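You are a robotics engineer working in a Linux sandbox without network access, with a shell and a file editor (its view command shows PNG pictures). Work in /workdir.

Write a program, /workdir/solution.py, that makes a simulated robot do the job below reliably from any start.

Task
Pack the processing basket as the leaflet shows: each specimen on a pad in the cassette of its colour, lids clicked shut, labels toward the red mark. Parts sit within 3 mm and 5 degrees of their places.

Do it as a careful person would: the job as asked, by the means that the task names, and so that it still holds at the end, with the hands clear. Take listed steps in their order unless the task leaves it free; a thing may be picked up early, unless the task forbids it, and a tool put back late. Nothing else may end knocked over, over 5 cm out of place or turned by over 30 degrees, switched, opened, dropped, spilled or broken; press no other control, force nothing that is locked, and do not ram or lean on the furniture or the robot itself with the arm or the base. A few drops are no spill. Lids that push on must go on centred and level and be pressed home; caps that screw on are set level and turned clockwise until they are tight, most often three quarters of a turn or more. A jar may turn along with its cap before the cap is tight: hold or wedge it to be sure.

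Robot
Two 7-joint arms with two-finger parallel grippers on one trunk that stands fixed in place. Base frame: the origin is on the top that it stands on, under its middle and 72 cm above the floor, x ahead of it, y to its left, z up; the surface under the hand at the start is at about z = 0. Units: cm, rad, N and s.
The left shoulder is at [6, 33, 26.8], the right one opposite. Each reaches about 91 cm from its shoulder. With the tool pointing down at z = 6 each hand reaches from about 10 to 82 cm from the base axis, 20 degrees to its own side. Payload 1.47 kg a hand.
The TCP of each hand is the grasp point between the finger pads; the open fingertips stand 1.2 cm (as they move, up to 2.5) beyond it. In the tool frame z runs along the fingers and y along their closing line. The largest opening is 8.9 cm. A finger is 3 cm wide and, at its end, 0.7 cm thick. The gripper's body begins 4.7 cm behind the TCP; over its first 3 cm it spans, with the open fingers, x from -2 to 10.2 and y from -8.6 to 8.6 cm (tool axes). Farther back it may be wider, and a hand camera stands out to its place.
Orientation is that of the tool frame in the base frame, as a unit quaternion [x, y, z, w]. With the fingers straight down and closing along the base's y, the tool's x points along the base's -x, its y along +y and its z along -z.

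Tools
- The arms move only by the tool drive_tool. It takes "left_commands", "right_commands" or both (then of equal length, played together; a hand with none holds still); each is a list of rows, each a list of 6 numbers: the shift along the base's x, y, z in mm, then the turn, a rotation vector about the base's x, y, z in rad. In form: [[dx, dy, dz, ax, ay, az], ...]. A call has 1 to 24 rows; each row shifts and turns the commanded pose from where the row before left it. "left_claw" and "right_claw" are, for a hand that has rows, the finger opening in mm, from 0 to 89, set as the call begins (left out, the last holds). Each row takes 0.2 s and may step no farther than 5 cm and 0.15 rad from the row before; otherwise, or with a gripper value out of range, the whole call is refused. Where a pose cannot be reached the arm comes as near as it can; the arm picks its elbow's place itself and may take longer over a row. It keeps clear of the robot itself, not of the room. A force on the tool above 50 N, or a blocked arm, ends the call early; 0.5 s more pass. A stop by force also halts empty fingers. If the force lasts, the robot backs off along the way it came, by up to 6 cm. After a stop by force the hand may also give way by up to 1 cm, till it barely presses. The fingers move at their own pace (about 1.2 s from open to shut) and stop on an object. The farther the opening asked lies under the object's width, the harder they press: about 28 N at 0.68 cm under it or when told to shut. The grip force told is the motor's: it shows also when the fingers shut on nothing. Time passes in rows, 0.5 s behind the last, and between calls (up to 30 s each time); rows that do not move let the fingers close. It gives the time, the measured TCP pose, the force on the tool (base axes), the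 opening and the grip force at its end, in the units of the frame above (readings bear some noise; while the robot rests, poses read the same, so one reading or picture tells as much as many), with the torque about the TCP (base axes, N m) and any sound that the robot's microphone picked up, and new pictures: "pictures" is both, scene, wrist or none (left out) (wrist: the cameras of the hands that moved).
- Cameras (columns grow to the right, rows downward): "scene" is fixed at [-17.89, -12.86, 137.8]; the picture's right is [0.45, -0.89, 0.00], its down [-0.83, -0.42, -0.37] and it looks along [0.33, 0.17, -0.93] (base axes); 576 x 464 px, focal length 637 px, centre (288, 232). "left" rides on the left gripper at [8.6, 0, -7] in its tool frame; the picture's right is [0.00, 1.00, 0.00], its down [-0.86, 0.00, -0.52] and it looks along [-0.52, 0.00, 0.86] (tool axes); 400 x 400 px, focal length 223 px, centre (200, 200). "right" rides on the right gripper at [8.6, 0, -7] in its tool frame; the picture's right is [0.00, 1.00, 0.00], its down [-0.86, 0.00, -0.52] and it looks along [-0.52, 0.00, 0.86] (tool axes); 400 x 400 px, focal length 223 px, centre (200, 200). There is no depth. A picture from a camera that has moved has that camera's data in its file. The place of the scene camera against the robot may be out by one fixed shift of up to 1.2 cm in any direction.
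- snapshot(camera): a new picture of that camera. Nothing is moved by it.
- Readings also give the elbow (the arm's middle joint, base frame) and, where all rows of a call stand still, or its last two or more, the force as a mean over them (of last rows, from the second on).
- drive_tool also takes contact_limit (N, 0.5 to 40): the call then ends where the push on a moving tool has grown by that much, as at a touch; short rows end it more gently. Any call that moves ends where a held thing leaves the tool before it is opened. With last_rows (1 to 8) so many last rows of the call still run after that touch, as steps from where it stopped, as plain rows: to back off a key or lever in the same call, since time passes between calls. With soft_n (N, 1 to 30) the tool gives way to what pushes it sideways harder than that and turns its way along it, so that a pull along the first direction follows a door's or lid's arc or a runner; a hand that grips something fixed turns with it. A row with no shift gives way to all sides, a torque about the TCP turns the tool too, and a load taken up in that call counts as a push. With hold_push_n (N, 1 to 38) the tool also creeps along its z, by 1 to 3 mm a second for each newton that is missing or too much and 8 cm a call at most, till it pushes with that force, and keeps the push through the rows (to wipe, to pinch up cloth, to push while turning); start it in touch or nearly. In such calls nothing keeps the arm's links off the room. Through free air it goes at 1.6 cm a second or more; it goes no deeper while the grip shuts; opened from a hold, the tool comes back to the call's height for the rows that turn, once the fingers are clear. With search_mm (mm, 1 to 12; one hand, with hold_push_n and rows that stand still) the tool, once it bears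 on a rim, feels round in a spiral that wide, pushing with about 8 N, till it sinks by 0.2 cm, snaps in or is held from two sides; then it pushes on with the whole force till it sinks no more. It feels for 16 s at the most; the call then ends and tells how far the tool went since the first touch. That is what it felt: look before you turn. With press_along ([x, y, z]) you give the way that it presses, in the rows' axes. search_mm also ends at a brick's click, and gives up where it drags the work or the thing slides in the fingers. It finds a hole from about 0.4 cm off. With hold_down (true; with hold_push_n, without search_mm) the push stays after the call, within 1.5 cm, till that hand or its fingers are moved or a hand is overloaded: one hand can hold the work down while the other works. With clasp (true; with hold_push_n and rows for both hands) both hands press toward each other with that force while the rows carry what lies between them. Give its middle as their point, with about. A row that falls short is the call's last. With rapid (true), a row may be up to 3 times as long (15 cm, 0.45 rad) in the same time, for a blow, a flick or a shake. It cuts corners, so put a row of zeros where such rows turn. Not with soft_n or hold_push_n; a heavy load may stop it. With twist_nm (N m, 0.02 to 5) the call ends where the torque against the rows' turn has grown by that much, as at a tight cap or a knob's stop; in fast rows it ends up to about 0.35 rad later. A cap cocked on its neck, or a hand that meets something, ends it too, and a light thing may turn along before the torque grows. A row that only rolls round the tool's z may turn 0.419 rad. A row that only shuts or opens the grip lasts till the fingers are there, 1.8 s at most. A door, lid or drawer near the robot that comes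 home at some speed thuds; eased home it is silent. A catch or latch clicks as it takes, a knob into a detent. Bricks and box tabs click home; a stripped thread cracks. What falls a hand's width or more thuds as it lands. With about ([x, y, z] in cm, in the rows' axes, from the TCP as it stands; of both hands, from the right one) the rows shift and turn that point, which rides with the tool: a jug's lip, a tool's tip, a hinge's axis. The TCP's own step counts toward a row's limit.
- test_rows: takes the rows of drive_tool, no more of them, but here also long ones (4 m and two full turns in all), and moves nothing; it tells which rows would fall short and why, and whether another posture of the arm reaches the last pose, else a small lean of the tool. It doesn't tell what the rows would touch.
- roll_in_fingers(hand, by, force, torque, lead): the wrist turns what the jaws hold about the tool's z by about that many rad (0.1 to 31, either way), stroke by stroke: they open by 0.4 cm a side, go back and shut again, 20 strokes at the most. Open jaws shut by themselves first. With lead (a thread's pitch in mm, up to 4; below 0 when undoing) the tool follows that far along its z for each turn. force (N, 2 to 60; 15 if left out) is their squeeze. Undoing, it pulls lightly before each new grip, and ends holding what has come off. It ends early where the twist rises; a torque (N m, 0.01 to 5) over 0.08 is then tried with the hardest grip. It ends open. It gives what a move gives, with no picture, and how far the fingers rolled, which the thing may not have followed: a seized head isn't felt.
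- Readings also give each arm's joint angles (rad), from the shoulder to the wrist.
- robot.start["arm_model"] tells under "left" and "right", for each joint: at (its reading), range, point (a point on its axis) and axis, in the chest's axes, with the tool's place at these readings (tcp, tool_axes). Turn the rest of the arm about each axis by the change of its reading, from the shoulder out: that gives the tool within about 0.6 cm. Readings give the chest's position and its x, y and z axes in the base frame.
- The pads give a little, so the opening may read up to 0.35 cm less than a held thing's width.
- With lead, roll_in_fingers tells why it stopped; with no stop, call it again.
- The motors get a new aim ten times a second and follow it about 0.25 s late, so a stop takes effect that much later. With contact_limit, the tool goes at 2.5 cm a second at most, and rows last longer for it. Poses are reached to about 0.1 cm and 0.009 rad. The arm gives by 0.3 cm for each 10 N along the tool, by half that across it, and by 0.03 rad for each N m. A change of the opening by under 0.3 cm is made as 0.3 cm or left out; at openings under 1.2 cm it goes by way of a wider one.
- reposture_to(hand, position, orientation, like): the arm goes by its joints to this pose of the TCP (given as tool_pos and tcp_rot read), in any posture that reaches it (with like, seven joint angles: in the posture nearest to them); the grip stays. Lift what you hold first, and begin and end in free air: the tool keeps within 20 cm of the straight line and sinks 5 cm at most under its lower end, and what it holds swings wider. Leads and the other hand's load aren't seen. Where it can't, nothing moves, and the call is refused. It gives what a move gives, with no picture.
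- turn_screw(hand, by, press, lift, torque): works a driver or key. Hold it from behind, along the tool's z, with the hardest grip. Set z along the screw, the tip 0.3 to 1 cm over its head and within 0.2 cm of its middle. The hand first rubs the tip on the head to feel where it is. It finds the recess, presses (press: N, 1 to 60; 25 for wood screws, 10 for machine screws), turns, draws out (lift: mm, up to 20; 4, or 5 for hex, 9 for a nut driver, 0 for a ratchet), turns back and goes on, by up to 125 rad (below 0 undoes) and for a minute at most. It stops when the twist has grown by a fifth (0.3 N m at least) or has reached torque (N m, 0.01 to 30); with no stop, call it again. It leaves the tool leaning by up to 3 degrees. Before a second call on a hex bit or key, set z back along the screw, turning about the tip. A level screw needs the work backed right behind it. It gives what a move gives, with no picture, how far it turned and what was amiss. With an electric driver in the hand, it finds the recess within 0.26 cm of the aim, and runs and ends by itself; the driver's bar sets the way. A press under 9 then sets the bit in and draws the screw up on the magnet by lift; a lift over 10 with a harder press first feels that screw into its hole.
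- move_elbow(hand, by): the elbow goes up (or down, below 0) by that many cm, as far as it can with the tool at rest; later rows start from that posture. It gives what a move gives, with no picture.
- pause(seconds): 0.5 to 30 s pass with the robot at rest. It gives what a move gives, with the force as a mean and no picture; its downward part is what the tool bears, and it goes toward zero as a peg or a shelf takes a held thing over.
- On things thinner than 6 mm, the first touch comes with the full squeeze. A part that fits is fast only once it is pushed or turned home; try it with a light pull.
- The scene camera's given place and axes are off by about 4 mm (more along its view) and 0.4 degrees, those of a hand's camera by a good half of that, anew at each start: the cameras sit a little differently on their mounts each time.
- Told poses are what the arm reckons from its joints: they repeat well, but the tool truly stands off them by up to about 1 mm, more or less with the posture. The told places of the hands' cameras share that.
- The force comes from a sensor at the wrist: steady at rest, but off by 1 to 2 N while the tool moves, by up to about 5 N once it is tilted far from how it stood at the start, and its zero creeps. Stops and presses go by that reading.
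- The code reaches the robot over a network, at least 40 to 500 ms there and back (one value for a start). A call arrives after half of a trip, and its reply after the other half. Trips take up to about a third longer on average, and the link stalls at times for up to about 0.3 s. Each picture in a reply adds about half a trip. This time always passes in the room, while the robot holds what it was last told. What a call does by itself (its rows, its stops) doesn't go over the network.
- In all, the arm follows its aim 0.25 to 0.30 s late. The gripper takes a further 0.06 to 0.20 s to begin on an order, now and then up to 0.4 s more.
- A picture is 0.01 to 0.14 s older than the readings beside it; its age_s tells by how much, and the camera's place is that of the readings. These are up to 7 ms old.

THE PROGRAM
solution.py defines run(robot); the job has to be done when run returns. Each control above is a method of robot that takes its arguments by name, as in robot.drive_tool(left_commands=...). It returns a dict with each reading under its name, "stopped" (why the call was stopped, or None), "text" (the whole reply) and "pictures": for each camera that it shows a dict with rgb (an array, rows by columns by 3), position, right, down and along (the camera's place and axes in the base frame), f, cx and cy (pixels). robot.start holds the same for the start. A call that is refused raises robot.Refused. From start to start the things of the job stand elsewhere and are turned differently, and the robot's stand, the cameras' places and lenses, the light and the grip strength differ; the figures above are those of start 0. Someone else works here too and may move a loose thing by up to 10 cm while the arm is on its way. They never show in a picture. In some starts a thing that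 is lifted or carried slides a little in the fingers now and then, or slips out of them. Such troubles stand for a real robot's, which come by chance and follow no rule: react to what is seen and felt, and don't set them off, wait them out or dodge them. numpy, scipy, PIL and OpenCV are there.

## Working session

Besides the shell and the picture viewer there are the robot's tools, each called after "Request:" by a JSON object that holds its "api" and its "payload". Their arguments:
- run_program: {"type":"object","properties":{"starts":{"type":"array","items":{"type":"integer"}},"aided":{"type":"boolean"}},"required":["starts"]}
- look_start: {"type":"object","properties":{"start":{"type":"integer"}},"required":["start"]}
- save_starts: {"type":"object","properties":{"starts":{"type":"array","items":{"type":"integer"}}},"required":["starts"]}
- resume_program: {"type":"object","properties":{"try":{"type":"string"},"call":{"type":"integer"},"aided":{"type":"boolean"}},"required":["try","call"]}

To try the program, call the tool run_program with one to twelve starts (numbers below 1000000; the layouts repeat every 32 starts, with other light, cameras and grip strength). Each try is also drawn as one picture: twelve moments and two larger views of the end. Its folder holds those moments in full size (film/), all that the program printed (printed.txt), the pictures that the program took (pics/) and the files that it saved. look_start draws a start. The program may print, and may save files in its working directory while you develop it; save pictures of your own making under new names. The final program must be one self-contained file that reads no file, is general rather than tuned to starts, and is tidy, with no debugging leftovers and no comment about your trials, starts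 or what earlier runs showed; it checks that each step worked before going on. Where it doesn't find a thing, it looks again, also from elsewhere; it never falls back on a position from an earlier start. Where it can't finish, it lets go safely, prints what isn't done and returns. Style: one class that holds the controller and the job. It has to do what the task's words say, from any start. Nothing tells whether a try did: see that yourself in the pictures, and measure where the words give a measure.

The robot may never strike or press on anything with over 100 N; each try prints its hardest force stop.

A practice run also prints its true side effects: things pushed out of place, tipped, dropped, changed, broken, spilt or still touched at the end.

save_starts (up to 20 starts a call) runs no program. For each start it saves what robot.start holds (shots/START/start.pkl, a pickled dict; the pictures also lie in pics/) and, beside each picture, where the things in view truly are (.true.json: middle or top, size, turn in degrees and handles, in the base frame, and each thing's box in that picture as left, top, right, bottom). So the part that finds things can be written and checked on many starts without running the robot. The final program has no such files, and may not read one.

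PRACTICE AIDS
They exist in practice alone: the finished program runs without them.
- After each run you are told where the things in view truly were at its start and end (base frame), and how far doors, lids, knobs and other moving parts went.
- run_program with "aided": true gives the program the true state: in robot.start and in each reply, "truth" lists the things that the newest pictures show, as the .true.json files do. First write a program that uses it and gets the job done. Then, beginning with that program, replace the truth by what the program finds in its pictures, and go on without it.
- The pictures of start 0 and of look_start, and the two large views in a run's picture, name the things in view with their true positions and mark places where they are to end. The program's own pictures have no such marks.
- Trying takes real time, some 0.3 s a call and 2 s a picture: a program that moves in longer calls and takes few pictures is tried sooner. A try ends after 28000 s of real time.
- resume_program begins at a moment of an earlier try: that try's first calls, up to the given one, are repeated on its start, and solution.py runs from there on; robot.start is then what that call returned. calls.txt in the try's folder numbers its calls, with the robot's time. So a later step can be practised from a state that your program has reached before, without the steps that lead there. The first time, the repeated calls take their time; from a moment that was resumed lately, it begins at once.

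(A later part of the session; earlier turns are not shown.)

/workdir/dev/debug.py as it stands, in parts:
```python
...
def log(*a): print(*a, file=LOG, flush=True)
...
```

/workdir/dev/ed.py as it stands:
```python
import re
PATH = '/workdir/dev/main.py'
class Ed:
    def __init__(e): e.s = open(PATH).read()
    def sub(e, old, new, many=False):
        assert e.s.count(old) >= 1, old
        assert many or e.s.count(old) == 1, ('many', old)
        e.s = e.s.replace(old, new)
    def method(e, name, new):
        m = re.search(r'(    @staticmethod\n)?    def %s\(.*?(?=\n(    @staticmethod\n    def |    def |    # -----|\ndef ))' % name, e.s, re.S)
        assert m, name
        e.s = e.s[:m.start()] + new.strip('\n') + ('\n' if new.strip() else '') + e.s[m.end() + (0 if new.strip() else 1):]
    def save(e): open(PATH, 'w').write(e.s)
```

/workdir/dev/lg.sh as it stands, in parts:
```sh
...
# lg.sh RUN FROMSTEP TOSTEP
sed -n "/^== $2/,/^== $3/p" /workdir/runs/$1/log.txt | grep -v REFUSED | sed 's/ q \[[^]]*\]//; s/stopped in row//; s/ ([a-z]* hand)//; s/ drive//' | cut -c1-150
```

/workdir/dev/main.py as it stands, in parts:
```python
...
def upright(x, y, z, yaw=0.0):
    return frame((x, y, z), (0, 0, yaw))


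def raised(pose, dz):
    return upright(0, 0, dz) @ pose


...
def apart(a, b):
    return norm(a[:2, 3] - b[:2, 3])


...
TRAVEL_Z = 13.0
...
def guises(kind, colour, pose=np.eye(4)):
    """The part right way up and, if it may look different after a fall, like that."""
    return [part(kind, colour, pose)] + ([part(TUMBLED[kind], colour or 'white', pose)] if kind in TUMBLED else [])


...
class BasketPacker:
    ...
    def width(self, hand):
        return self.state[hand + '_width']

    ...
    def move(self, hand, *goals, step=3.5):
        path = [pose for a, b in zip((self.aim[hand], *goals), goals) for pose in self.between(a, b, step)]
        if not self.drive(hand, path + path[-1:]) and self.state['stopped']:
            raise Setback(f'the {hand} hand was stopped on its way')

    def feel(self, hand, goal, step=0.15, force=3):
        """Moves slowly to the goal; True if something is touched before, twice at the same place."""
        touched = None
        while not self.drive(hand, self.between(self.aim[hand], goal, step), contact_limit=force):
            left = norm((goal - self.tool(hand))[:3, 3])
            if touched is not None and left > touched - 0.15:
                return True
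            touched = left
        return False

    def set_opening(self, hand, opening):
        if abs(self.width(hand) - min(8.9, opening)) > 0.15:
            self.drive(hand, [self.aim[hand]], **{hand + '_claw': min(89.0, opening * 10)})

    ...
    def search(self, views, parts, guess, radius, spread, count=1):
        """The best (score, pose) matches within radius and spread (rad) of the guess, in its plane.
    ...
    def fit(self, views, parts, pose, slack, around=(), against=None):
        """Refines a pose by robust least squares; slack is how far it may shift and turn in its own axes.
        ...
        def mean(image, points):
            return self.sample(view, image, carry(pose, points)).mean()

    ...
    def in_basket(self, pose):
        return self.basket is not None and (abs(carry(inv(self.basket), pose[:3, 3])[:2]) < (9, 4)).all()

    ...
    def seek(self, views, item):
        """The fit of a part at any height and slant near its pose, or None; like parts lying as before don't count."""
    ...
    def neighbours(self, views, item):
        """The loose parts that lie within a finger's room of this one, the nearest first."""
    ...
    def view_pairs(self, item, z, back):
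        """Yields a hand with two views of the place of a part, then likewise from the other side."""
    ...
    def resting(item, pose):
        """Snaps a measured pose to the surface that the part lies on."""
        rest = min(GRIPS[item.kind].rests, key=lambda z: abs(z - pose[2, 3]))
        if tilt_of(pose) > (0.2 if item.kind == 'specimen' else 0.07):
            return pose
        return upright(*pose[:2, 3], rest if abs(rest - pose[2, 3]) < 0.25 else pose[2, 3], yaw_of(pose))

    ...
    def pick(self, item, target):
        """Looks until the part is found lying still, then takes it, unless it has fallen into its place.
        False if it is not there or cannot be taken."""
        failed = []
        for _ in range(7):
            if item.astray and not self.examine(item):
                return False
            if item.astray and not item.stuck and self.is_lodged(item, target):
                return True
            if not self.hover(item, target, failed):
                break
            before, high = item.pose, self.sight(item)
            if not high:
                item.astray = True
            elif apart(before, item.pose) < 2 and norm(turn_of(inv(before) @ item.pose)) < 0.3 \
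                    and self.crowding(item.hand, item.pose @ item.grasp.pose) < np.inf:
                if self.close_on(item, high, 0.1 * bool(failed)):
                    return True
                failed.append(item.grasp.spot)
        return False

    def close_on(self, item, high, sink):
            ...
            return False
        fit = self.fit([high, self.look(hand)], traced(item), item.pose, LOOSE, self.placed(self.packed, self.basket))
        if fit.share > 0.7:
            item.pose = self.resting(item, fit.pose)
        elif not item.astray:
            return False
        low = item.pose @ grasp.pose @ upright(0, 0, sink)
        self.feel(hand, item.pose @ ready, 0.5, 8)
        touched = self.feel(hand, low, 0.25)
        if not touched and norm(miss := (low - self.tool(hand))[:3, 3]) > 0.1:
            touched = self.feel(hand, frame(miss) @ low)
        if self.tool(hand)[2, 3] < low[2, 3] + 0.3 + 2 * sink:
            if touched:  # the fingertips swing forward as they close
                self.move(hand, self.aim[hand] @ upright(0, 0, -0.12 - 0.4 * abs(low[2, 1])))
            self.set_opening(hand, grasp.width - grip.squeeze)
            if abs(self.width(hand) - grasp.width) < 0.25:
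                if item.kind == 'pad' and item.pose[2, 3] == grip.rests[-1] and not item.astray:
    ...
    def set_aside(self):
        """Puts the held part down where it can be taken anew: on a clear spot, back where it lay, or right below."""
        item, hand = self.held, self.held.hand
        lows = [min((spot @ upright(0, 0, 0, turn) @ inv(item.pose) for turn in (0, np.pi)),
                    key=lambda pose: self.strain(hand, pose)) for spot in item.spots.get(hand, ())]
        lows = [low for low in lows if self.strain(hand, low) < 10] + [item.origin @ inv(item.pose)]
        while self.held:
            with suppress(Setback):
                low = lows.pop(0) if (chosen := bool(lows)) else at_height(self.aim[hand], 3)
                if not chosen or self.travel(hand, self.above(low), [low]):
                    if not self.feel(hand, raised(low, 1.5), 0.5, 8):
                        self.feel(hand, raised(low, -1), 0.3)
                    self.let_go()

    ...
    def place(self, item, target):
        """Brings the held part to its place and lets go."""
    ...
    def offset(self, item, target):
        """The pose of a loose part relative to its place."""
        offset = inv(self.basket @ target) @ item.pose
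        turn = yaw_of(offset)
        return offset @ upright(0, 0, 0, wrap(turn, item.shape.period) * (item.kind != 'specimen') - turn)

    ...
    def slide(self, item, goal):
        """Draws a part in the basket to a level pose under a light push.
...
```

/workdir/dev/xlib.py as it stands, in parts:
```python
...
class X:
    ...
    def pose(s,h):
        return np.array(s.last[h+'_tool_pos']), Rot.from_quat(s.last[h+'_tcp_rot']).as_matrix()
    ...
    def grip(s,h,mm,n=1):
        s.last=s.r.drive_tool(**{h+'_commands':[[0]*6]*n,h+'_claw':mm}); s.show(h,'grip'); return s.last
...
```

View /tmp/a.png

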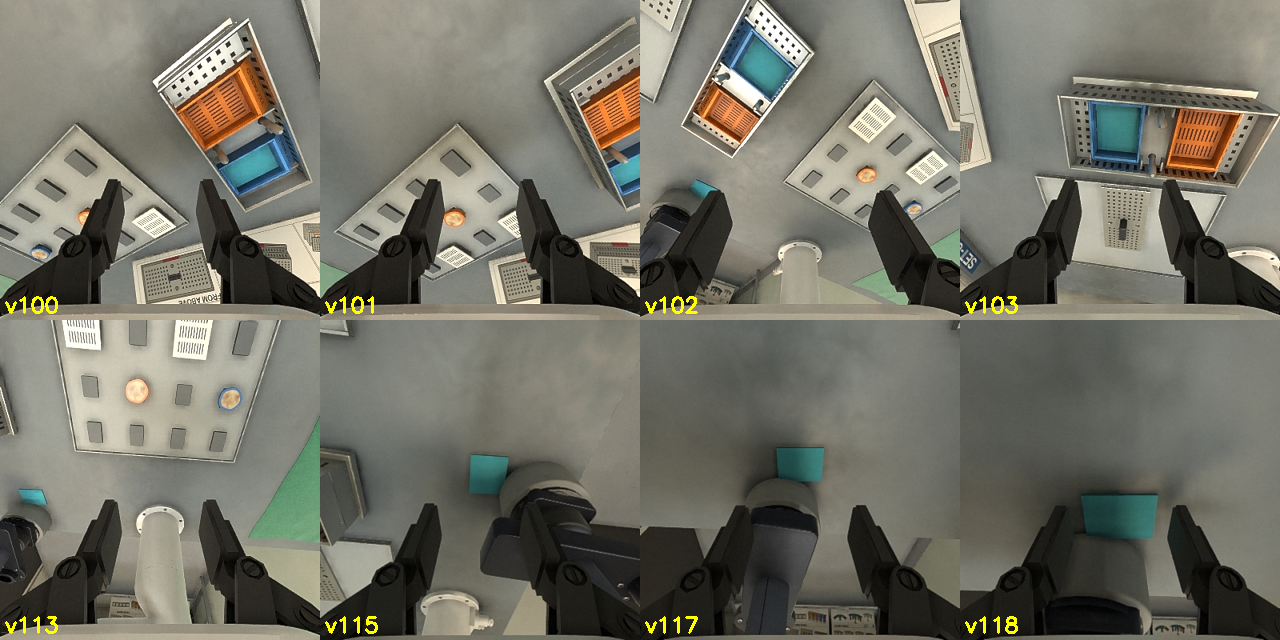

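```bash
cd /workdir; grep "hover" runs/043_start185/log.txt | cut -c1-110 | head -20; cat > dev/t_pl.py <<'EOF'
import re,glob,numpy as np
R={'tier':[],'cover':[]}
for f in sorted(glob.glob('/workdir/runs/03[349]_*/log.txt')+glob.glob('/workdir/runs/04[23]_*/log.txt')):
    prev=new=hold=None
    for l in open(f):
        m=re.search(r'\[(\S+) (\S+) (\S+) y(\S+) t(\S+)\] err \[([^]]*)\] yaw (\S+)',l)
        if m:
            e=np.r_[np.array(m[6].split(),float)[:2],float(m[7])]
            if ' basket True' in l: prev,new,yaw=new,e,np.radians(float(m[4]))
            if ' hold ' in l: hold=e
        m=re.search(r'lower \d+:(tier|cover) True (\d+) \[([^]]*)\]',l)
        if m and prev is not None:
            c,s=np.cos(yaw),np.sin(yaw); M=np.array([[c,s,0],[-s,c,0],[0,0,1]])
            R[m[1]].append(np.r_[M@(prev-hold),M@(new-hold),M@((prev+new)/2-hold),int(m[2])])
np.set_printoptions(precision=3,suppress=True,linewidth=150)
for k,x in R.items():
    x=np.array(x); print(k,len(x),'rms',np.sqrt((x**2).mean(0)),'calls',np.percentile(x[:,-1],[50,75,90,100]))
    print('   max',[np.hypot(x[:,i],x[:,i+1]).max().round(2) for i in (0,3,6)])
    big=x[x[:,-1]>20]; print(big)
EOF
python3 dev/t_pl.py
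```

```text
*   hover #58 1:cassette left (1, 1) cost 7.3 [78.41 15.04 16.00 y-168.6 t34.4] [ 0.4  0.7 -0.1  1.4 -0.4  0.5
  hover #85 1:cassette left (0, 0) cost 0.0 [51.13 39.78 13.00 y-33.6 t0.0] [ 0.   0.1 -0.2  2.2  0.   0.8  2.
  hover #91 1:cassette left (0, 0) cost 0.0 [51.21 39.76 13.00 y-33.4 t0.0] [-0.1  0.1 -0.   2.2  0.   0.8  2.
  hover #94 1:cassette left (0, 0) cost 0.0 [44.70 42.56 13.00 y-33.1 t0.0] [-0.2 -0.1 -0.1  2.5 -0.   0.8  2.
  hover #121 2:cassette left (0, 0) cost 0.0 [67.85 22.52 13.00 y101.4 t0.0] [ 0.2  0.6  0.   1.4 -0.   1.1 -1
  hover #149 3:pad left (0, 0) cost 0.0 [33.32 14.17 13.00 y101.4 t0.0] [ 0.6 -0.3  0.   2.7  0.   0.8 -0.8] 8
  hover #175 4:pad left (0, 0) cost 0.0 [25.47 12.59 13.00 y101.4 t0.0] [ 0.8 -0.5  0.   2.8  0.   0.8 -0.6] 4
  hover #202 5:specimen left (0, 0) cost 0.0 [19.01 3.56 13.00 y100.8 t0.0] [ 1.1 -0.4  0.   2.7  0.   0.8 -0.
  hover #231 6:specimen left (0, 0) cost 0.0 [34.74 6.58 13.00 y100.8 t0.0] [ 0.7 -0.1 -0.   2.5 -0.   0.8 -0.
  hover #259 7:lid left (0, 0) cost 0.0 [36.31 -1.60 13.00 y-79.2 t0.0] [ 0.8  0.1  0.   2.2 -0.   0.8  2.6] 1
  hover #297 8:lid left (0, 0) cost 0.0 [28.45 -3.10 13.00 y-79.2 t0.0] [ 0.7 -0.   0.3  2.4 -0.   0.8  2.8] 1
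*   hover #338 9:tier left (0, 0) cost 4.0 [74.36 2.94 14.77 y13.6 t20.3] [ 0.5  0.9  0.   1.1 -0.3  0.9 -2.3]
  hover #360 9:tier left (0, 0) cost 0.0 [37.62 32.91 13.02 y55.8 t0.2] [ 0.  -0.4 -0.   2.7 -0.   0.8 -2.1] 1
*   hover #403 10:cassette left (1, 1) cost 6.5 [80.62 25.78 14.75 y10.8 t20.1] [ 0.1  0.8  0.   1.2 -0.2  0.8
  hover #429 10:cassette left (0, 0) cost 0.0 [47.00 40.35 13.03 y-169.0 t0.3] [-0.1 -0.  -0.1  2.4  0.   0.8 
  hover #458 11:cassette left (0, 0) cost 0.0 [76.92 24.82 13.00 y-73.2 t0.0] [ 0.1  1.2 -0.1  0.5  0.1  1.5  
  hover #488 12:pad left (0, 0) cost 0.0 [17.59 11.21 13.00 y101.4 t0.0] [ 1.1 -0.7  0.   2.9  0.   0.9 -0.3] 
  hover #514 13:pad left (0, 0) cost 0.0 [9.75 9.64 13.00 y101.4 t0.0] [ 1.4 -0.7  0.   3.   0.   0.9  0. ] 9s
  hover #541 14:specimen left (0, 0) cost 0.0 [11.20 2.06 13.00 y100.8 t0.0] [ 1.4 -0.4  0.   2.7  0.   0.8  0
  hover #572 15:specimen left (0, 0) cost 0.0 [26.87 5.02 13.00 y100.8 t0.0] [ 0.9 -0.3  0.   2.6  0.   0.8 -0
tier 58 rms [ 0.07   0.084  0.426  0.064  0.066  0.442  0.057  0.065  0.404 10.872] calls [ 8.  9. 17. 30.]
   max [np.float64(0.31), np.float64(0.17), np.float64(0.21)]
[[ 0.001 -0.051 -0.7    0.009 -0.039 -0.8    0.005 -0.045 -0.75  23.   ]
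 [ 0.069  0.024 -0.6   -0.102  0.024 -0.5   -0.016  0.024 -0.55  30.   ]
 [ 0.026 -0.081 -0.3   -0.133 -0.106  0.2   -0.053 -0.094 -0.05  22.   ]]
cover 56 rms [ 0.095  0.089  0.559  0.086  0.083  0.6    0.084  0.081  0.563 13.807] calls [ 7.   8.  18.5 56. ]
   max [np.float64(0.28), np.float64(0.24), np.float64(0.26)]
[[-0.16   0.028  0.7   -0.17  -0.002  0.8   -0.165  0.013  0.75  22.   ]
 [ 0.125 -0.125  1.2    0.028 -0.189  1.     0.077 -0.157  1.1   40.   ]
 [-0.098  0.011  0.8   -0.191 -0.049  1.1   -0.145 -0.019  0.95  24.   ]
 [ 0.003 -0.06   0.1    0.067 -0.147  0.1    0.035 -0.103  0.1   41.   ]
 [ 0.065 -0.027 -0.8    0.201  0.014 -0.9    0.133 -0.007 -0.85  56.   ]]
```

```bash
cd /workdir/dev; cat > e36.py <<'EOF'
from ed import Ed
e = Ed()
e.sub("""        if min(norm(back - own, axis=1).min() - 12.9, norm(back[0] - other) - 18, room - 9, lowest - 2.5) < 0 \\
                or pose[2, 2] > -0.6:
            return np.inf
""", """        shoulder, trunk = (norm(back - post, axis=1).min() for post in (own, (0, 0)))
        if min(shoulder - 12.9, trunk - 7, norm(back[0] - other) - 18, room - 9, lowest - 2.5) < 0 or pose[2, 2] > -0.6:
            return np.inf
""")
e.method('examine', '''
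    def examine(self, item, roam=True):
        """Updates the pose of a part that is astray; if it is found upside down or on edge, its kind says so.
        What shows only near the pictures' edge is examined anew from above its own place."""
        for z, back in ((16, 2), (TRAVEL_Z, 6)):
            for guise, pairs in zip(guises(item.kind, item.colour, item.pose), tee(self.view_pairs(item, z, back))):
                for item.hand, views in pairs:
                    if (fit := self.seek(views, guise)) and roam and apart(fit.pose, guise.pose) > 7:
                        item.pose = fit.pose
                        if self.examine(item, roam=False):
                            return True
                        item.pose = guise.pose
                    elif fit:
                        item.kind, item.colour, item.shape = guise.kind, guise.colour, guise.shape
                        item.pose = self.resting(item, fit.pose)
                        item.around = [] if self.in_basket(item.pose) else self.neighbours(views, item)
                        return True
        return False
''')
e.sub("""            if item.astray and not self.examine(item):
                return False
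""", """            if item.astray and not self.examine(item):
                item.lost = True
                return False
""")
e.sub("def feel(self, hand, goal, step=0.15, force=3):", "def feel(self, hand, goal, step=0.1, force=3):")
e.sub("touched = self.feel(hand, low, 0.25)", "touched = self.feel(hand, low, 0.15)")
e.sub("self.feel(hand, raised(low, -1), 0.3)", "self.feel(hand, raised(low, -1), 0.15)")
e.save()
EOF
python3 e36.py; python3 lint.py; grep -n "self.feel(" main.py | cut -c1-140; python3 mkresume.py 043_start186 100 1 24.32 -4.70 11.94
```

```text
never called __init__
unknown attrs set()
unused top []
long lines [] lines 1555
1114:            self.feel(item.hand, self.aim[item.hand] @ upright(0, 0, step), 0.5, 8)
1143:        if self.feel(hand, item.pose @ ready, 0.5, 8):
1151:        self.feel(hand, item.pose @ ready, 0.5, 8)
1152:        touched = self.feel(hand, low, 0.15)
1154:            touched = self.feel(hand, frame(miss) @ low)
1165:                if not self.feel(hand, self.aim[hand] @ upright(0, 0, -2.5), 0.5, 8):
1223:                    if not self.feel(hand, raised(low, 1.5), 0.5, 8):
1224:                        self.feel(hand, raised(low, -1), 0.15)
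1253:                    if not self.feel(hand, end, 0.5, 8):
1374:        if self.feel(hand, raised(low, grip.entry), 0.5, 8):
1386:            self.feel(hand, at_height(self.aim[hand], low[2, 3] - 0.5))
1448:                if self.feel(hand, raised(low, 0.7), 0.5, 8) or self.feel(hand, raised(low, -1), 0.06):
call 515
```

Request:
{"api": "resume_program", "payload": {"try": "043_start186", "call": 513, "aided": true}}

```text
start 186: the program ran to its end; ended at 1012 s after 157 calls; force stops 2, the hardest at 50 N; side effects: none; picture: runs/044_start186/film.png
truly, at the start (base frame, cm): processing basket middle [32.3, 5.3, 3.9], turned -175.0 degrees; upper tier middle [43.1, 28.2, 1.7], turned -83.0 degrees; large cassette middle [31.0, 41.3, 1.3], turned -83.0 degrees; biopsy pad middle [26.9, -15.2, 1.3], turned -81.0 degrees; inked specimen middle [37.1, -29.8, 1.3], turned -81.0 degrees; large cassette middle [23.2, 20.7, 1.3], turned -83.0 degrees; biopsy pad middle [28.1, -23.1, 1.3], turned -81.0 degrees; inked specimen middle [34.6, -14.0, 1.3], turned -81.0 degrees; large cassette middle [20.8, 39.6, 1.3], turned -83.0 degrees; biopsy pad middle [29.4, -31.0, 1.3], turned -81.0 degrees; inked specimen middle [38.3, -37.7, 1.3], turned -81.0 degrees; large cassette middle [22.0, 30.1, 1.3], turned -83.0 degrees; biopsy pad middle [30.6, -38.9, 1.3], turned -81.0 degrees; inked specimen middle [35.8, -21.9, 1.3], turned -81.0 degrees; basket cover middle [32.9, 27.0, 1.8], turned -83.0 degrees; cassette lid middle [42.8, -12.7, 1.4], turned -81.0 degrees
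truly, at the end (base frame, cm): processing basket middle [32.3, 5.3, 3.9], turned -175.0 degrees; upper tier middle [32.3, 5.4, 5.2], turned -175.0 degrees; large cassette middle [36.4, 5.7, 5.2], turned -175.0 degrees; biopsy pad middle [36.5, 5.1, 4.8], turned -174.0 degrees; inked specimen middle [38.3, -37.7, 1.3], turned -81.0 degrees; large cassette middle [28.3, 5.1, 5.2], turned -175.0 degrees; biopsy pad middle [28.4, 4.4, 4.8], turned 5.0 degrees; inked specimen middle [35.8, -21.9, 1.3], turned -81.0 degrees; basket cover middle [32.9, 27.0, 1.8], turned -83.0 degrees; cassette lid middle [42.8, -12.7, 1.4], turned -81.0 degrees; cassette lid middle [45.3, -28.5, 1.4], turned -81.0 degrees; cassette tray middle [32.2, 31.4, 0.5], turned -83.0 degrees; specimen tray middle [36.9, -25.7, 0.6], turned -81.0 degrees; towel middle [28.2, -71.9, 0.1], its own corners [[5.9, -58.7, 0.1], [9.4, -88.7, 0.2], [49.5, -84.5, 0.1], [46.0, -54.6, 0.1]], 100% lying open
Stopped, as enough. Not packed: blue specimen, orange specimen, lid, lid, cover
['13:pad left the fingers', '13:pad does not sit']
worst true: [('13:pad', [-0.14, -0.09, 0.03, 0.0, 180.0])]
[-0.01  0.01] calls 157 refused 0 views 33 real 335
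```

```bash
cd /workdir; grep "^\*" runs/044_start186/log.txt | cut -c1-160 | head -20
```

```text
*   v1 examine 13:pad [24.32 -4.70 11.94 y-0.0 t0.0] -> [23.52 -4.76 0.00 y-107.8 t0.0]   7s
*   v3 spots 13:pad right 4 ['[17.07 -9.72 0.00 y54.0 t0.0]'] 10s
*   hover #13 13:pad right (1, 0) cost 4.5 [23.52 -4.76 13.00 y72.2 t0.0] [ 1.  -0.3  0.1  2.7  0.   0.8  2.9] 19s
*   set aside #28 13:pad [17.07 -9.64 -0.16 y53.9 t0.1] 
*   v8 spots 13:pad right 4 ['[17.07 -9.72 0.00 y54.0 t0.0]'] 8s
*   hover #41 13:pad right (1, 0) cost 4.5 [23.43 -4.60 13.00 y72.4 t0.0] [ 0.9 -0.3  0.1  2.7  0.   0.8  2.9] 15s
*   set aside #56 13:pad [17.05 -9.67 0.04 y53.9 t0.2] 
* SETBACK #73 v14 13:pad the pad left the fingers
*   v15 examine 13:pad [28.30 4.28 11.35 y5.4 t0.6] -> [28.26 5.52 5.43 y6.0 t19.2]  err [-0.03  0.06 -0.09] yaw -0.0 tilt 162 8s
*   slide #81 13:pad [-0.14 -1.32 0.74 y1.0 t19.2] [ -0.12  -1.1    0.93   1.   162.  ]
*   v19 examine 13:pad [28.19 6.85 5.50 y6.7 t38.3] -> [28.26 5.86 5.31 y4.6 t18.2]  err [-0.03 -0.   -0.2 ] yaw -0.4 tilt 161 13s
* SETBACK #98 v20 13:pad the pad does not sit in its place
*   v21 examine 13:pad [28.26 5.86 5.31 y4.6 t18.2] -> [28.26 5.88 5.35 y4.9 t18.6]  err [-0.04  0.02 -0.16] yaw -0.1 tilt 161 6s
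*   v22 spots 13:pad right 4 ['[19.45 -6.80 0.00 y-81.0 t0.0]'] 7s
*   hover #109 13:pad right (0, -1) cost 6.3 [27.89 8.55 15.51 y94.7 t15.8] [ 1.1  0.3  0.1  1.9 -0.2  1.2  2.7] 17s
*   set aside #120 13:pad [28.04 7.32 10.81 y7.3 t19.0] ASTRAY
*   v26 examine 13:pad [28.04 7.32 10.81 y7.3 t19.0] -> [26.81 6.54 6.19 y9.5 t6.1]  err [ 0.01  0.02 -0.11] yaw -0.5 tilt 175 12s
*   v27 spots 13:pad left 6 ['[17.85 -4.28 0.00 y-36.0 t0.0]'] 9s
* [-0.01  0.01] calls 157 refused 0 views 33 real 335
```

```bash
cd /workdir; f() { sed 's/ q \[[^]]*\]//; s/stopped in row//; s/ ([a-z]* hand)//; s/ drive//; s/(the readings.*//' | cut -c1-150; }; grep -v "detect.*\[\]$" runs/044_start186/log.txt | grep -v "around\|spots" | f | head -84
```

```text
== 13:pad teal #0 t=768.3 real=0
  v1 both [37.02 5.20 4.66 y-174.0 t0.1]  (8/9)
  v0 detect pad teal 9.7 ['[23.43 -4.32 1.10 y-105.0 t0.0]']
  v1 both [23.51 -4.76 -0.20 y-107.8 t2.2]  (88/88)
*   v1 examine 13:pad [24.32 -4.70 11.94 y-0.0 t0.0] -> [23.52 -4.76 0.00 y-107.8 t0.0]   7s
  #7 right t 780.7 [35.26, -2.84, 23.96] F [0.2, -0.2, 0.6] w 8.87 0.0   
  #11 right t 785.7 [46.12, -20.57, 23.95] F [0.5, -0.1, 1.1] w 6.37 0.1   
*   hover #13 13:pad right (1, 0) cost 4.5 [23.52 -4.76 13.00 y72.2 t0.0] [ 1.  -0.3  0.1  2.7  0.   0.8  2.9] 19s
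  v5 both [23.46 -4.71 -0.12 y-107.7 t0.9]  (88/88)
  #19 right t 799.4 [23.42, -4.68, 2.41] F [0.3, -0.4, 2.9] w 5.28 10.0   1: the force on the tool passed its limit at 50 N 
  #25 right t 814.1 [17.05, -9.65, 2.25] F [0.4, -0.5, 1.5] w 5.4 0.1   13: TOUCH 
  #26 right t 815.1 [17.05, -9.65, 2.25] F [0.6, -0.4, 1.3] w 5.4 0.0   2: TOUCH 
  #27 right t 816.1 [17.05, -9.65, 2.24] F [0.5, -0.1, 1.1] w 6.08 0.1   
*   set aside #28 13:pad [17.07 -9.64 -0.16 y53.9 t0.1] 
  #30 right t 820.3 [17.05, -9.68, 13.04] F [0.6, -0.2, 1.1] w 5.4 0.1   
  hover #32 13:pad right (0, 0) cost 0.0 [17.07 -9.66 13.01 y143.9 t0.1] [ 1.1 -0.6  0.1  2.9  0.1  0.9  1.7] 5s
  v6 detect pad teal 13 ['[23.39 -5.33 1.10 y-105.0 t0.0]']
  v6 inspect 13:pad True [23.43 -4.60 -0.27 y-107.6 t0.0] err [ 0.03  0.1  -0.27] yaw 0.4 tilt 180 (44/44)
  #35 right t 829.5 [35.34, -2.89, 24.01] F [0.4, -0.6, 1.1] w 8.87 0.1   
  #39 right t 833.0 [46.11, -20.6, 23.98] F [0.3, -0.3, 1.2] w 6.4 0.1   
*   hover #41 13:pad right (1, 0) cost 4.5 [23.43 -4.60 13.00 y72.4 t0.0] [ 0.9 -0.3  0.1  2.7  0.   0.8  2.9] 15s
  v9 inspect 13:pad True [23.44 -4.59 0.00 y-108.0 t0.0] err [ 0.04  0.11 -0.  ] yaw -0.0 tilt 180 (44/44)
  v10 both [23.41 -4.61 -0.22 y-107.9 t0.1] err [ 0.01  0.09 -0.22] yaw 0.1 tilt 180 (88/88)
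  #47 right t 847.0 [23.39, -4.6, 2.38] F [0.2, -0.5, 1.5] w 5.32 17.5   
  #53 right t 861.2 [17.06, -9.65, 2.42] F [0.2, -0.4, 1.5] w 5.28 16.8   12: the force on the tool passed its limit at 50 N 
  #54 right t 862.2 [17.05, -9.66, 2.42] F [0.3, -0.5, 1.2] w 5.28 16.1   2: TOUCH 
  #55 right t 863.2 [17.05, -9.66, 2.41] F [0.4, -0.4, 1.0] w 6.08 0.0   
*   set aside #56 13:pad [17.05 -9.67 0.04 y53.9 t0.2] 
  #58 right t 867.6 [17.09, -9.66, 13.01] F [0.4, -0.5, 0.7] w 5.36 0.1   
  hover #60 13:pad right (0, 0) cost 0.0 [17.10 -9.67 13.02 y143.9 t0.2] [ 1.1 -0.6  0.1  2.9  0.   0.9  1.7] 5s
  v11 inspect 13:pad True [17.03 -9.47 -0.31 y54.1 t0.0]  (44/44)
  v12 both [17.04 -9.50 -0.17 y54.3 t0.9]  (82/88)
  #66 right t 880.4 [17.13, -9.5, 2.46] F [0.2, -0.2, 1.2] w 4.35 16.2   
  v13 hold 13:pad [-0.02 0.02 0.12 y0.0 t0.5] err [ 0.01 -0.   -0.16] yaw 0.3 tilt 180 (28/28)
  v13 basket True [32.24 5.41 0.08 y-174.8 t0.6] err [-0.03  0.12  0.03] yaw 0.2 tilt 0 (99/100)
  #72 right t 887.0 [28.35, 4.25, 13.96] F [-0.4, 0.1, 0.9] w 3.69 0.1   3: the held thing left the tool 
* SETBACK #73 v14 13:pad the pad left the fingers
  v15 both [29.46 5.42 2.18 y-176.3 t0.6] err [1.26 1.03 0.08] yaw -1.3 tilt 0 (0/0)
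  v15 both [36.92 5.06 4.61 y-174.3 t0.4] err [0.42 0.06 0.01] yaw -1.3 tilt 0 (4/4)
*   v15 examine 13:pad [28.30 4.28 11.35 y5.4 t0.6] -> [28.26 5.52 5.43 y6.0 t19.2]  err [-0.03  0.06 -0.09] yaw -0.0 tilt 162 8s
  v16 basket True [32.23 5.37 0.07 y-174.9 t0.3] err [-0.05  0.08  0.02] yaw 0.1 tilt 0 (45/52)
  v16 seat 13:pad True [-0.14 -1.32 0.74 y1.0 t19.2] err [ 0.02  0.07 -0.11] yaw 0.0 tilt 162 (37/37)
*   slide #81 13:pad [-0.14 -1.32 0.74 y1.0 t19.2] [ -0.12  -1.1    0.93   1.   162.  ]
  #82 right t 901.8 [33.27, 5.97, 19.46] F [-0.1, -0.5, 0.7] w 0.0 22.7   
  #86 right t 912.7 [28.31, 5.46, 8.76] F [-0.1, -0.8, 1.4] w 0.0 22.0   8: TOUCH 
  #87 right t 914.2 [28.31, 5.47, 8.75] F [-0.2, -0.3, 1.5] w 0.0 21.7   4: TOUCH 
  #88 right t 917.0 [28.52, 4.82, 8.44] F [-0.7, -1.6, 3.8] w 0.0 21.9   
  v17 basket False [32.23 5.37 0.07 y-174.9 t0.3] err [-0.05  0.08  0.02] yaw 0.1 tilt 0 (6/6)
  v17 seat 13:pad True [-0.13 -2.64 0.83 y1.8 t38.4] err [-0.1   0.93 -0.05] yaw 1.7 tilt 161 (15/22)
  v19 both [29.39 5.11 2.16 y-170.4 t0.3] err [1.19 0.71 0.06] yaw 4.6 tilt 0 (0/0)
  v19 both [36.69 4.98 4.62 y-174.8 t0.3] err [ 0.19 -0.12  0.02] yaw -0.8 tilt 0 (0/0)
*   v19 examine 13:pad [28.19 6.85 5.50 y6.7 t38.3] -> [28.26 5.86 5.31 y4.6 t18.2]  err [-0.03 -0.   -0.2 ] yaw -0.4 tilt 161 13s
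* SETBACK #98 v20 13:pad the pad does not sit in its place
  v21 both [29.35 5.31 2.16 y-170.4 t0.3] err [1.15 0.91 0.06] yaw 4.6 tilt 0 (0/0)
  v21 both [36.68 5.15 4.47 y-174.2 t0.6] err [ 0.18  0.04 -0.13] yaw -0.2 tilt 0 (10/10)
*   v21 examine 13:pad [28.26 5.86 5.31 y4.6 t18.2] -> [28.26 5.88 5.35 y4.9 t18.6]  err [-0.04  0.02 -0.16] yaw -0.1 tilt 161 6s
  #104 right t 940.3 [35.23, -2.84, 24.02] F [-0.1, -0.2, 0.7] w 8.83 0.2   
  #106 right t 941.9 [35.23, -2.84, 24.01] F [-0.2, -0.1, 0.6] w 5.36 0.1   
*   hover #109 13:pad right (0, -1) cost 6.3 [27.89 8.55 15.51 y94.7 t15.8] [ 1.1  0.3  0.1  1.9 -0.2  1.2  2.7] 17s
  v24 both [28.24 5.90 5.42 y4.8 t18.9] err [-0.06  0.04 -0.09] yaw -0.2 tilt 161 (74/74)
  #116 right t 956.2 [28.14, 6.58, 8.92] F [0.0, -0.6, 1.0] w 4.31 16.6   
  #119 repos right t 960.1 [27.94, 7.99, 14.31] F [0.1, -0.2, 0.9] w 3.65 0.1  stopped: the held thing left the tool 
*   set aside #120 13:pad [28.04 7.32 10.81 y7.3 t19.0] ASTRAY
  v26 both [27.64 5.83 2.17 y-170.4 t0.3] err [-0.56  1.43  0.07] yaw 4.6 tilt 0 (0/0)
  v26 both [36.39 5.24 4.70 y-173.7 t0.7] err [-0.11  0.14  0.1 ] yaw 0.3 tilt 0 (28/30)
*   v26 examine 13:pad [28.04 7.32 10.81 y7.3 t19.0] -> [26.81 6.54 6.19 y9.5 t6.1]  err [ 0.01  0.02 -0.11] yaw -0.5 tilt 175 12s
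  #129 left t 977.9 [35.26, 2.82, 23.97] F [0.2, 0.3, -0.5] w 8.87 0.0   
  #131 left t 979.5 [35.26, 2.82, 23.96] F [0.2, 0.1, -0.4] w 5.4 0.0   
  hover #133 13:pad left (0, 0) cost 0.0 [27.16 5.60 15.63 y99.6 t6.1] [ 0.9 -0.2  0.1  2.5 -0.   1.  -0.5] 13s
  v29 both [26.77 6.61 6.09 y9.7 t5.0] err [-0.03  0.09 -0.21] yaw -0.3 tilt 175 (86/87)
  #139 left t 989.5 [26.86, 6.4, 8.62] F [0.6, 0.1, -0.1] w 4.41 16.1   
  v30 hold 13:pad [0.07 -0.02 -0.01 y0.1 t0.5] err [-0.03  0.05 -0.17] yaw 0.2 tilt 180 (28/28)
  v30 basket True [32.24 5.57 0.14 y-175.4 t1.1] err [0.01 0.29 0.09] yaw -0.4 tilt 0 (83/100)
  v31 hold 13:pad [0.08 0.02 -0.01 y0.1 t0.9] err [-0.05  0.02 -0.2 ] yaw -0.3 tilt 179 (28/28)
  #149 left t 1003.0 [28.41, 4.5, 8.48] F [0.2, 0.3, 0.0] w 4.41 16.3   13: TOUCH 
  #150 left t 1004.2 [28.41, 4.49, 8.49] F [0.2, 0.0, 0.5] w 4.41 16.0   3: TOUCH 
  lower 13:pad True 6 [-0.01 -0.05 -0.  ]
  #151 left t 1005.4 [28.4, 4.51, 8.48] F [0.5, 0.3, -0.3] w 5.11 0.1   
  v32 basket True [32.23 5.45 0.06 y-175.3 t0.0] err [-0.07  0.15  0.01] yaw -0.3 tilt 0 (40/40)
  v32 seat 13:pad True [-0.15 -0.12 -0.00 y0.3 t0.0] err [0.   0.03 0.02] yaw 0.1 tilt 180 (22/22)
  TRUE 13:pad [ -0.14  -0.09   0.03   0.   180.  ]
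* [-0.01  0.01] calls 157 refused 0 views 33 real 335
```

```bash
cd /workdir/dev; cat > e37.py <<'EOF'
from ed import Ed
e = Ed()
e.sub("""            if touched:  # the fingertips swing forward as they close
                self.move(hand, self.aim[hand] @ upright(0, 0, -0.12 - 0.4 * abs(low[2, 1])))
            self.set_opening(hand, grasp.width - grip.squeeze)
            if abs(self.width(hand) - grasp.width) < 0.25:
""", """            for _ in range(2):
                if touched:  # the fingertips swing forward as they close
                    self.move(hand, self.aim[hand] @ upright(0, 0, -0.12 - 0.4 * abs(low[2, 1])))
                self.set_opening(hand, grasp.width - grip.squeeze)
                if not (touched := self.state['stopped']):
                    break
            if not touched and abs(self.width(hand) - grasp.width) < 0.25:
""")
e.sub("""            offset = self.offset(item, target)
            home = abs(""", """            place, offset = self.basket @ target, self.offset(item, target)
            item.pose = place @ offset
            home = abs(""")
e.sub("self.slide(item, item.pose @ inv(offset))", "self.slide(item, place)")
e.sub("item.pose = item.pose @ inv(offset)", "item.pose = place")
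e.save()
EOF
python3 e37.py; python3 lint.py; head -2 ../runs/044_start186/calls.txt; grep -n " 88[78]\.[0-9] s\| 889\.[0-9] s" ../runs/044_start186/calls.txt; python3 mkresume.py 044_start186 14 1 28.30 4.28 11.35
```

```text
never called __init__
unknown attrs set()
unused top []
long lines [] lines 1559
1 0.1 s snapshot
2 4.3 s reposture_to
585:585 887.0 s drive_tool
586:586 888.6 s drive_tool
call 75
```

Request:
{"api": "resume_program", "payload": {"try": "044_start186", "call": 586, "aided": true}}

```text
start 186: the program ran to its end; ended at 924 s after 14 calls; force stops 2, the hardest at 50 N; side effects: cs pad3 is still touched; picture: runs/045_start186/film.png
truly, at the start (base frame, cm): processing basket middle [32.3, 5.3, 3.9], turned -175.0 degrees; upper tier middle [43.1, 28.2, 1.7], turned -83.0 degrees; large cassette middle [31.0, 41.3, 1.3], turned -83.0 degrees; biopsy pad middle [26.9, -15.2, 1.3], turned -81.0 degrees; inked specimen middle [37.1, -29.8, 1.3], turned -81.0 degrees; large cassette middle [23.2, 20.7, 1.3], turned -83.0 degrees; biopsy pad middle [28.1, -23.1, 1.3], turned -81.0 degrees; inked specimen middle [34.6, -14.0, 1.3], turned -81.0 degrees; large cassette middle [20.8, 39.6, 1.3], turned -83.0 degrees; biopsy pad middle [29.4, -31.0, 1.3], turned -81.0 degrees; inked specimen middle [38.3, -37.7, 1.3], turned -81.0 degrees; large cassette middle [22.0, 30.1, 1.3], turned -83.0 degrees; biopsy pad middle [30.6, -38.9, 1.3], turned -81.0 degrees; inked specimen middle [35.8, -21.9, 1.3], turned -81.0 degrees; basket cover middle [32.9, 27.0, 1.8], turned -83.0 degrees; cassette lid middle [42.8, -12.7, 1.4], turned -81.0 degrees
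truly, at the end (base frame, cm): processing basket middle [32.3, 5.3, 3.9], turned -175.0 degrees; upper tier middle [32.3, 5.3, 5.2], turned -175.0 degrees; large cassette middle [36.5, 5.6, 5.2], turned -174.0 degrees; biopsy pad middle [36.5, 5.0, 4.8], turned -173.0 degrees; inked specimen middle [38.3, -37.7, 1.3], turned -81.0 degrees; large cassette middle [28.3, 4.9, 5.2], turned -174.0 degrees; biopsy pad middle [28.9, -45.5, 27.7], turned 61.0 degrees; inked specimen middle [35.8, -21.9, 1.3], turned -81.0 degrees; basket cover middle [32.9, 27.0, 1.8], turned -83.0 degrees; cassette lid middle [42.8, -12.7, 1.4], turned -81.0 degrees; cassette lid middle [45.3, -28.5, 1.4], turned -81.0 degrees; basket leaflet middle [64.1, -4.7, 13.3], turned -97.0 degrees; cassette tray middle [32.2, 31.4, 0.5], turned -83.0 degrees; specimen tray middle [36.9, -25.7, 0.6], turned -81.0 degrees; towel middle [28.2, -71.9, 0.1], its own corners [[5.9, -58.7, 0.1], [9.4, -88.7, 0.2], [49.5, -84.5, 0.1], [46.0, -54.6, 0.1]], 100% lying open
     ~~~~~~~~~^^^^^^^^^^^^^^
  File "solution.py", line 1122, in pick
    if item.astray and not self.examine(item):
                           ~~~~~~~~~~~~^^^^^^
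  File "solution.py", line 1624, in examine
    t = time.time(); p = item.pose; r = super().examine(item); loud('  v%d examine' % (s.nv - 1), s.step, fmt(p), '->', r and fmt(item.pose), 'UPTURNED' * (' ' in item.kind), s.true(item.kind, item.pose), '%ds' % (time.time() - t)); return r
                                        ~~~~~~~~~~~~~~~^^^^^^
  File "solution.py", line 921, in examine
    if self.examine(item, roam=False):
       ~~~~~~~~~~~~^^^^^^^^^^^^^^^^^^
TypeError: Debug.examine() got an unexpected keyword argument 'roam'

[-0.01  0.01] calls 14 refused 0 views 6 real 73
```

```bash
cd /workdir; grep "^\*" runs/045_start186/log.txt | cut -c1-160 | head -20
```

```text
*      ~~~~~~~~~^^^^^^^^^^^^^^
* [-0.01  0.01] calls 14 refused 0 views 6 real 73
```

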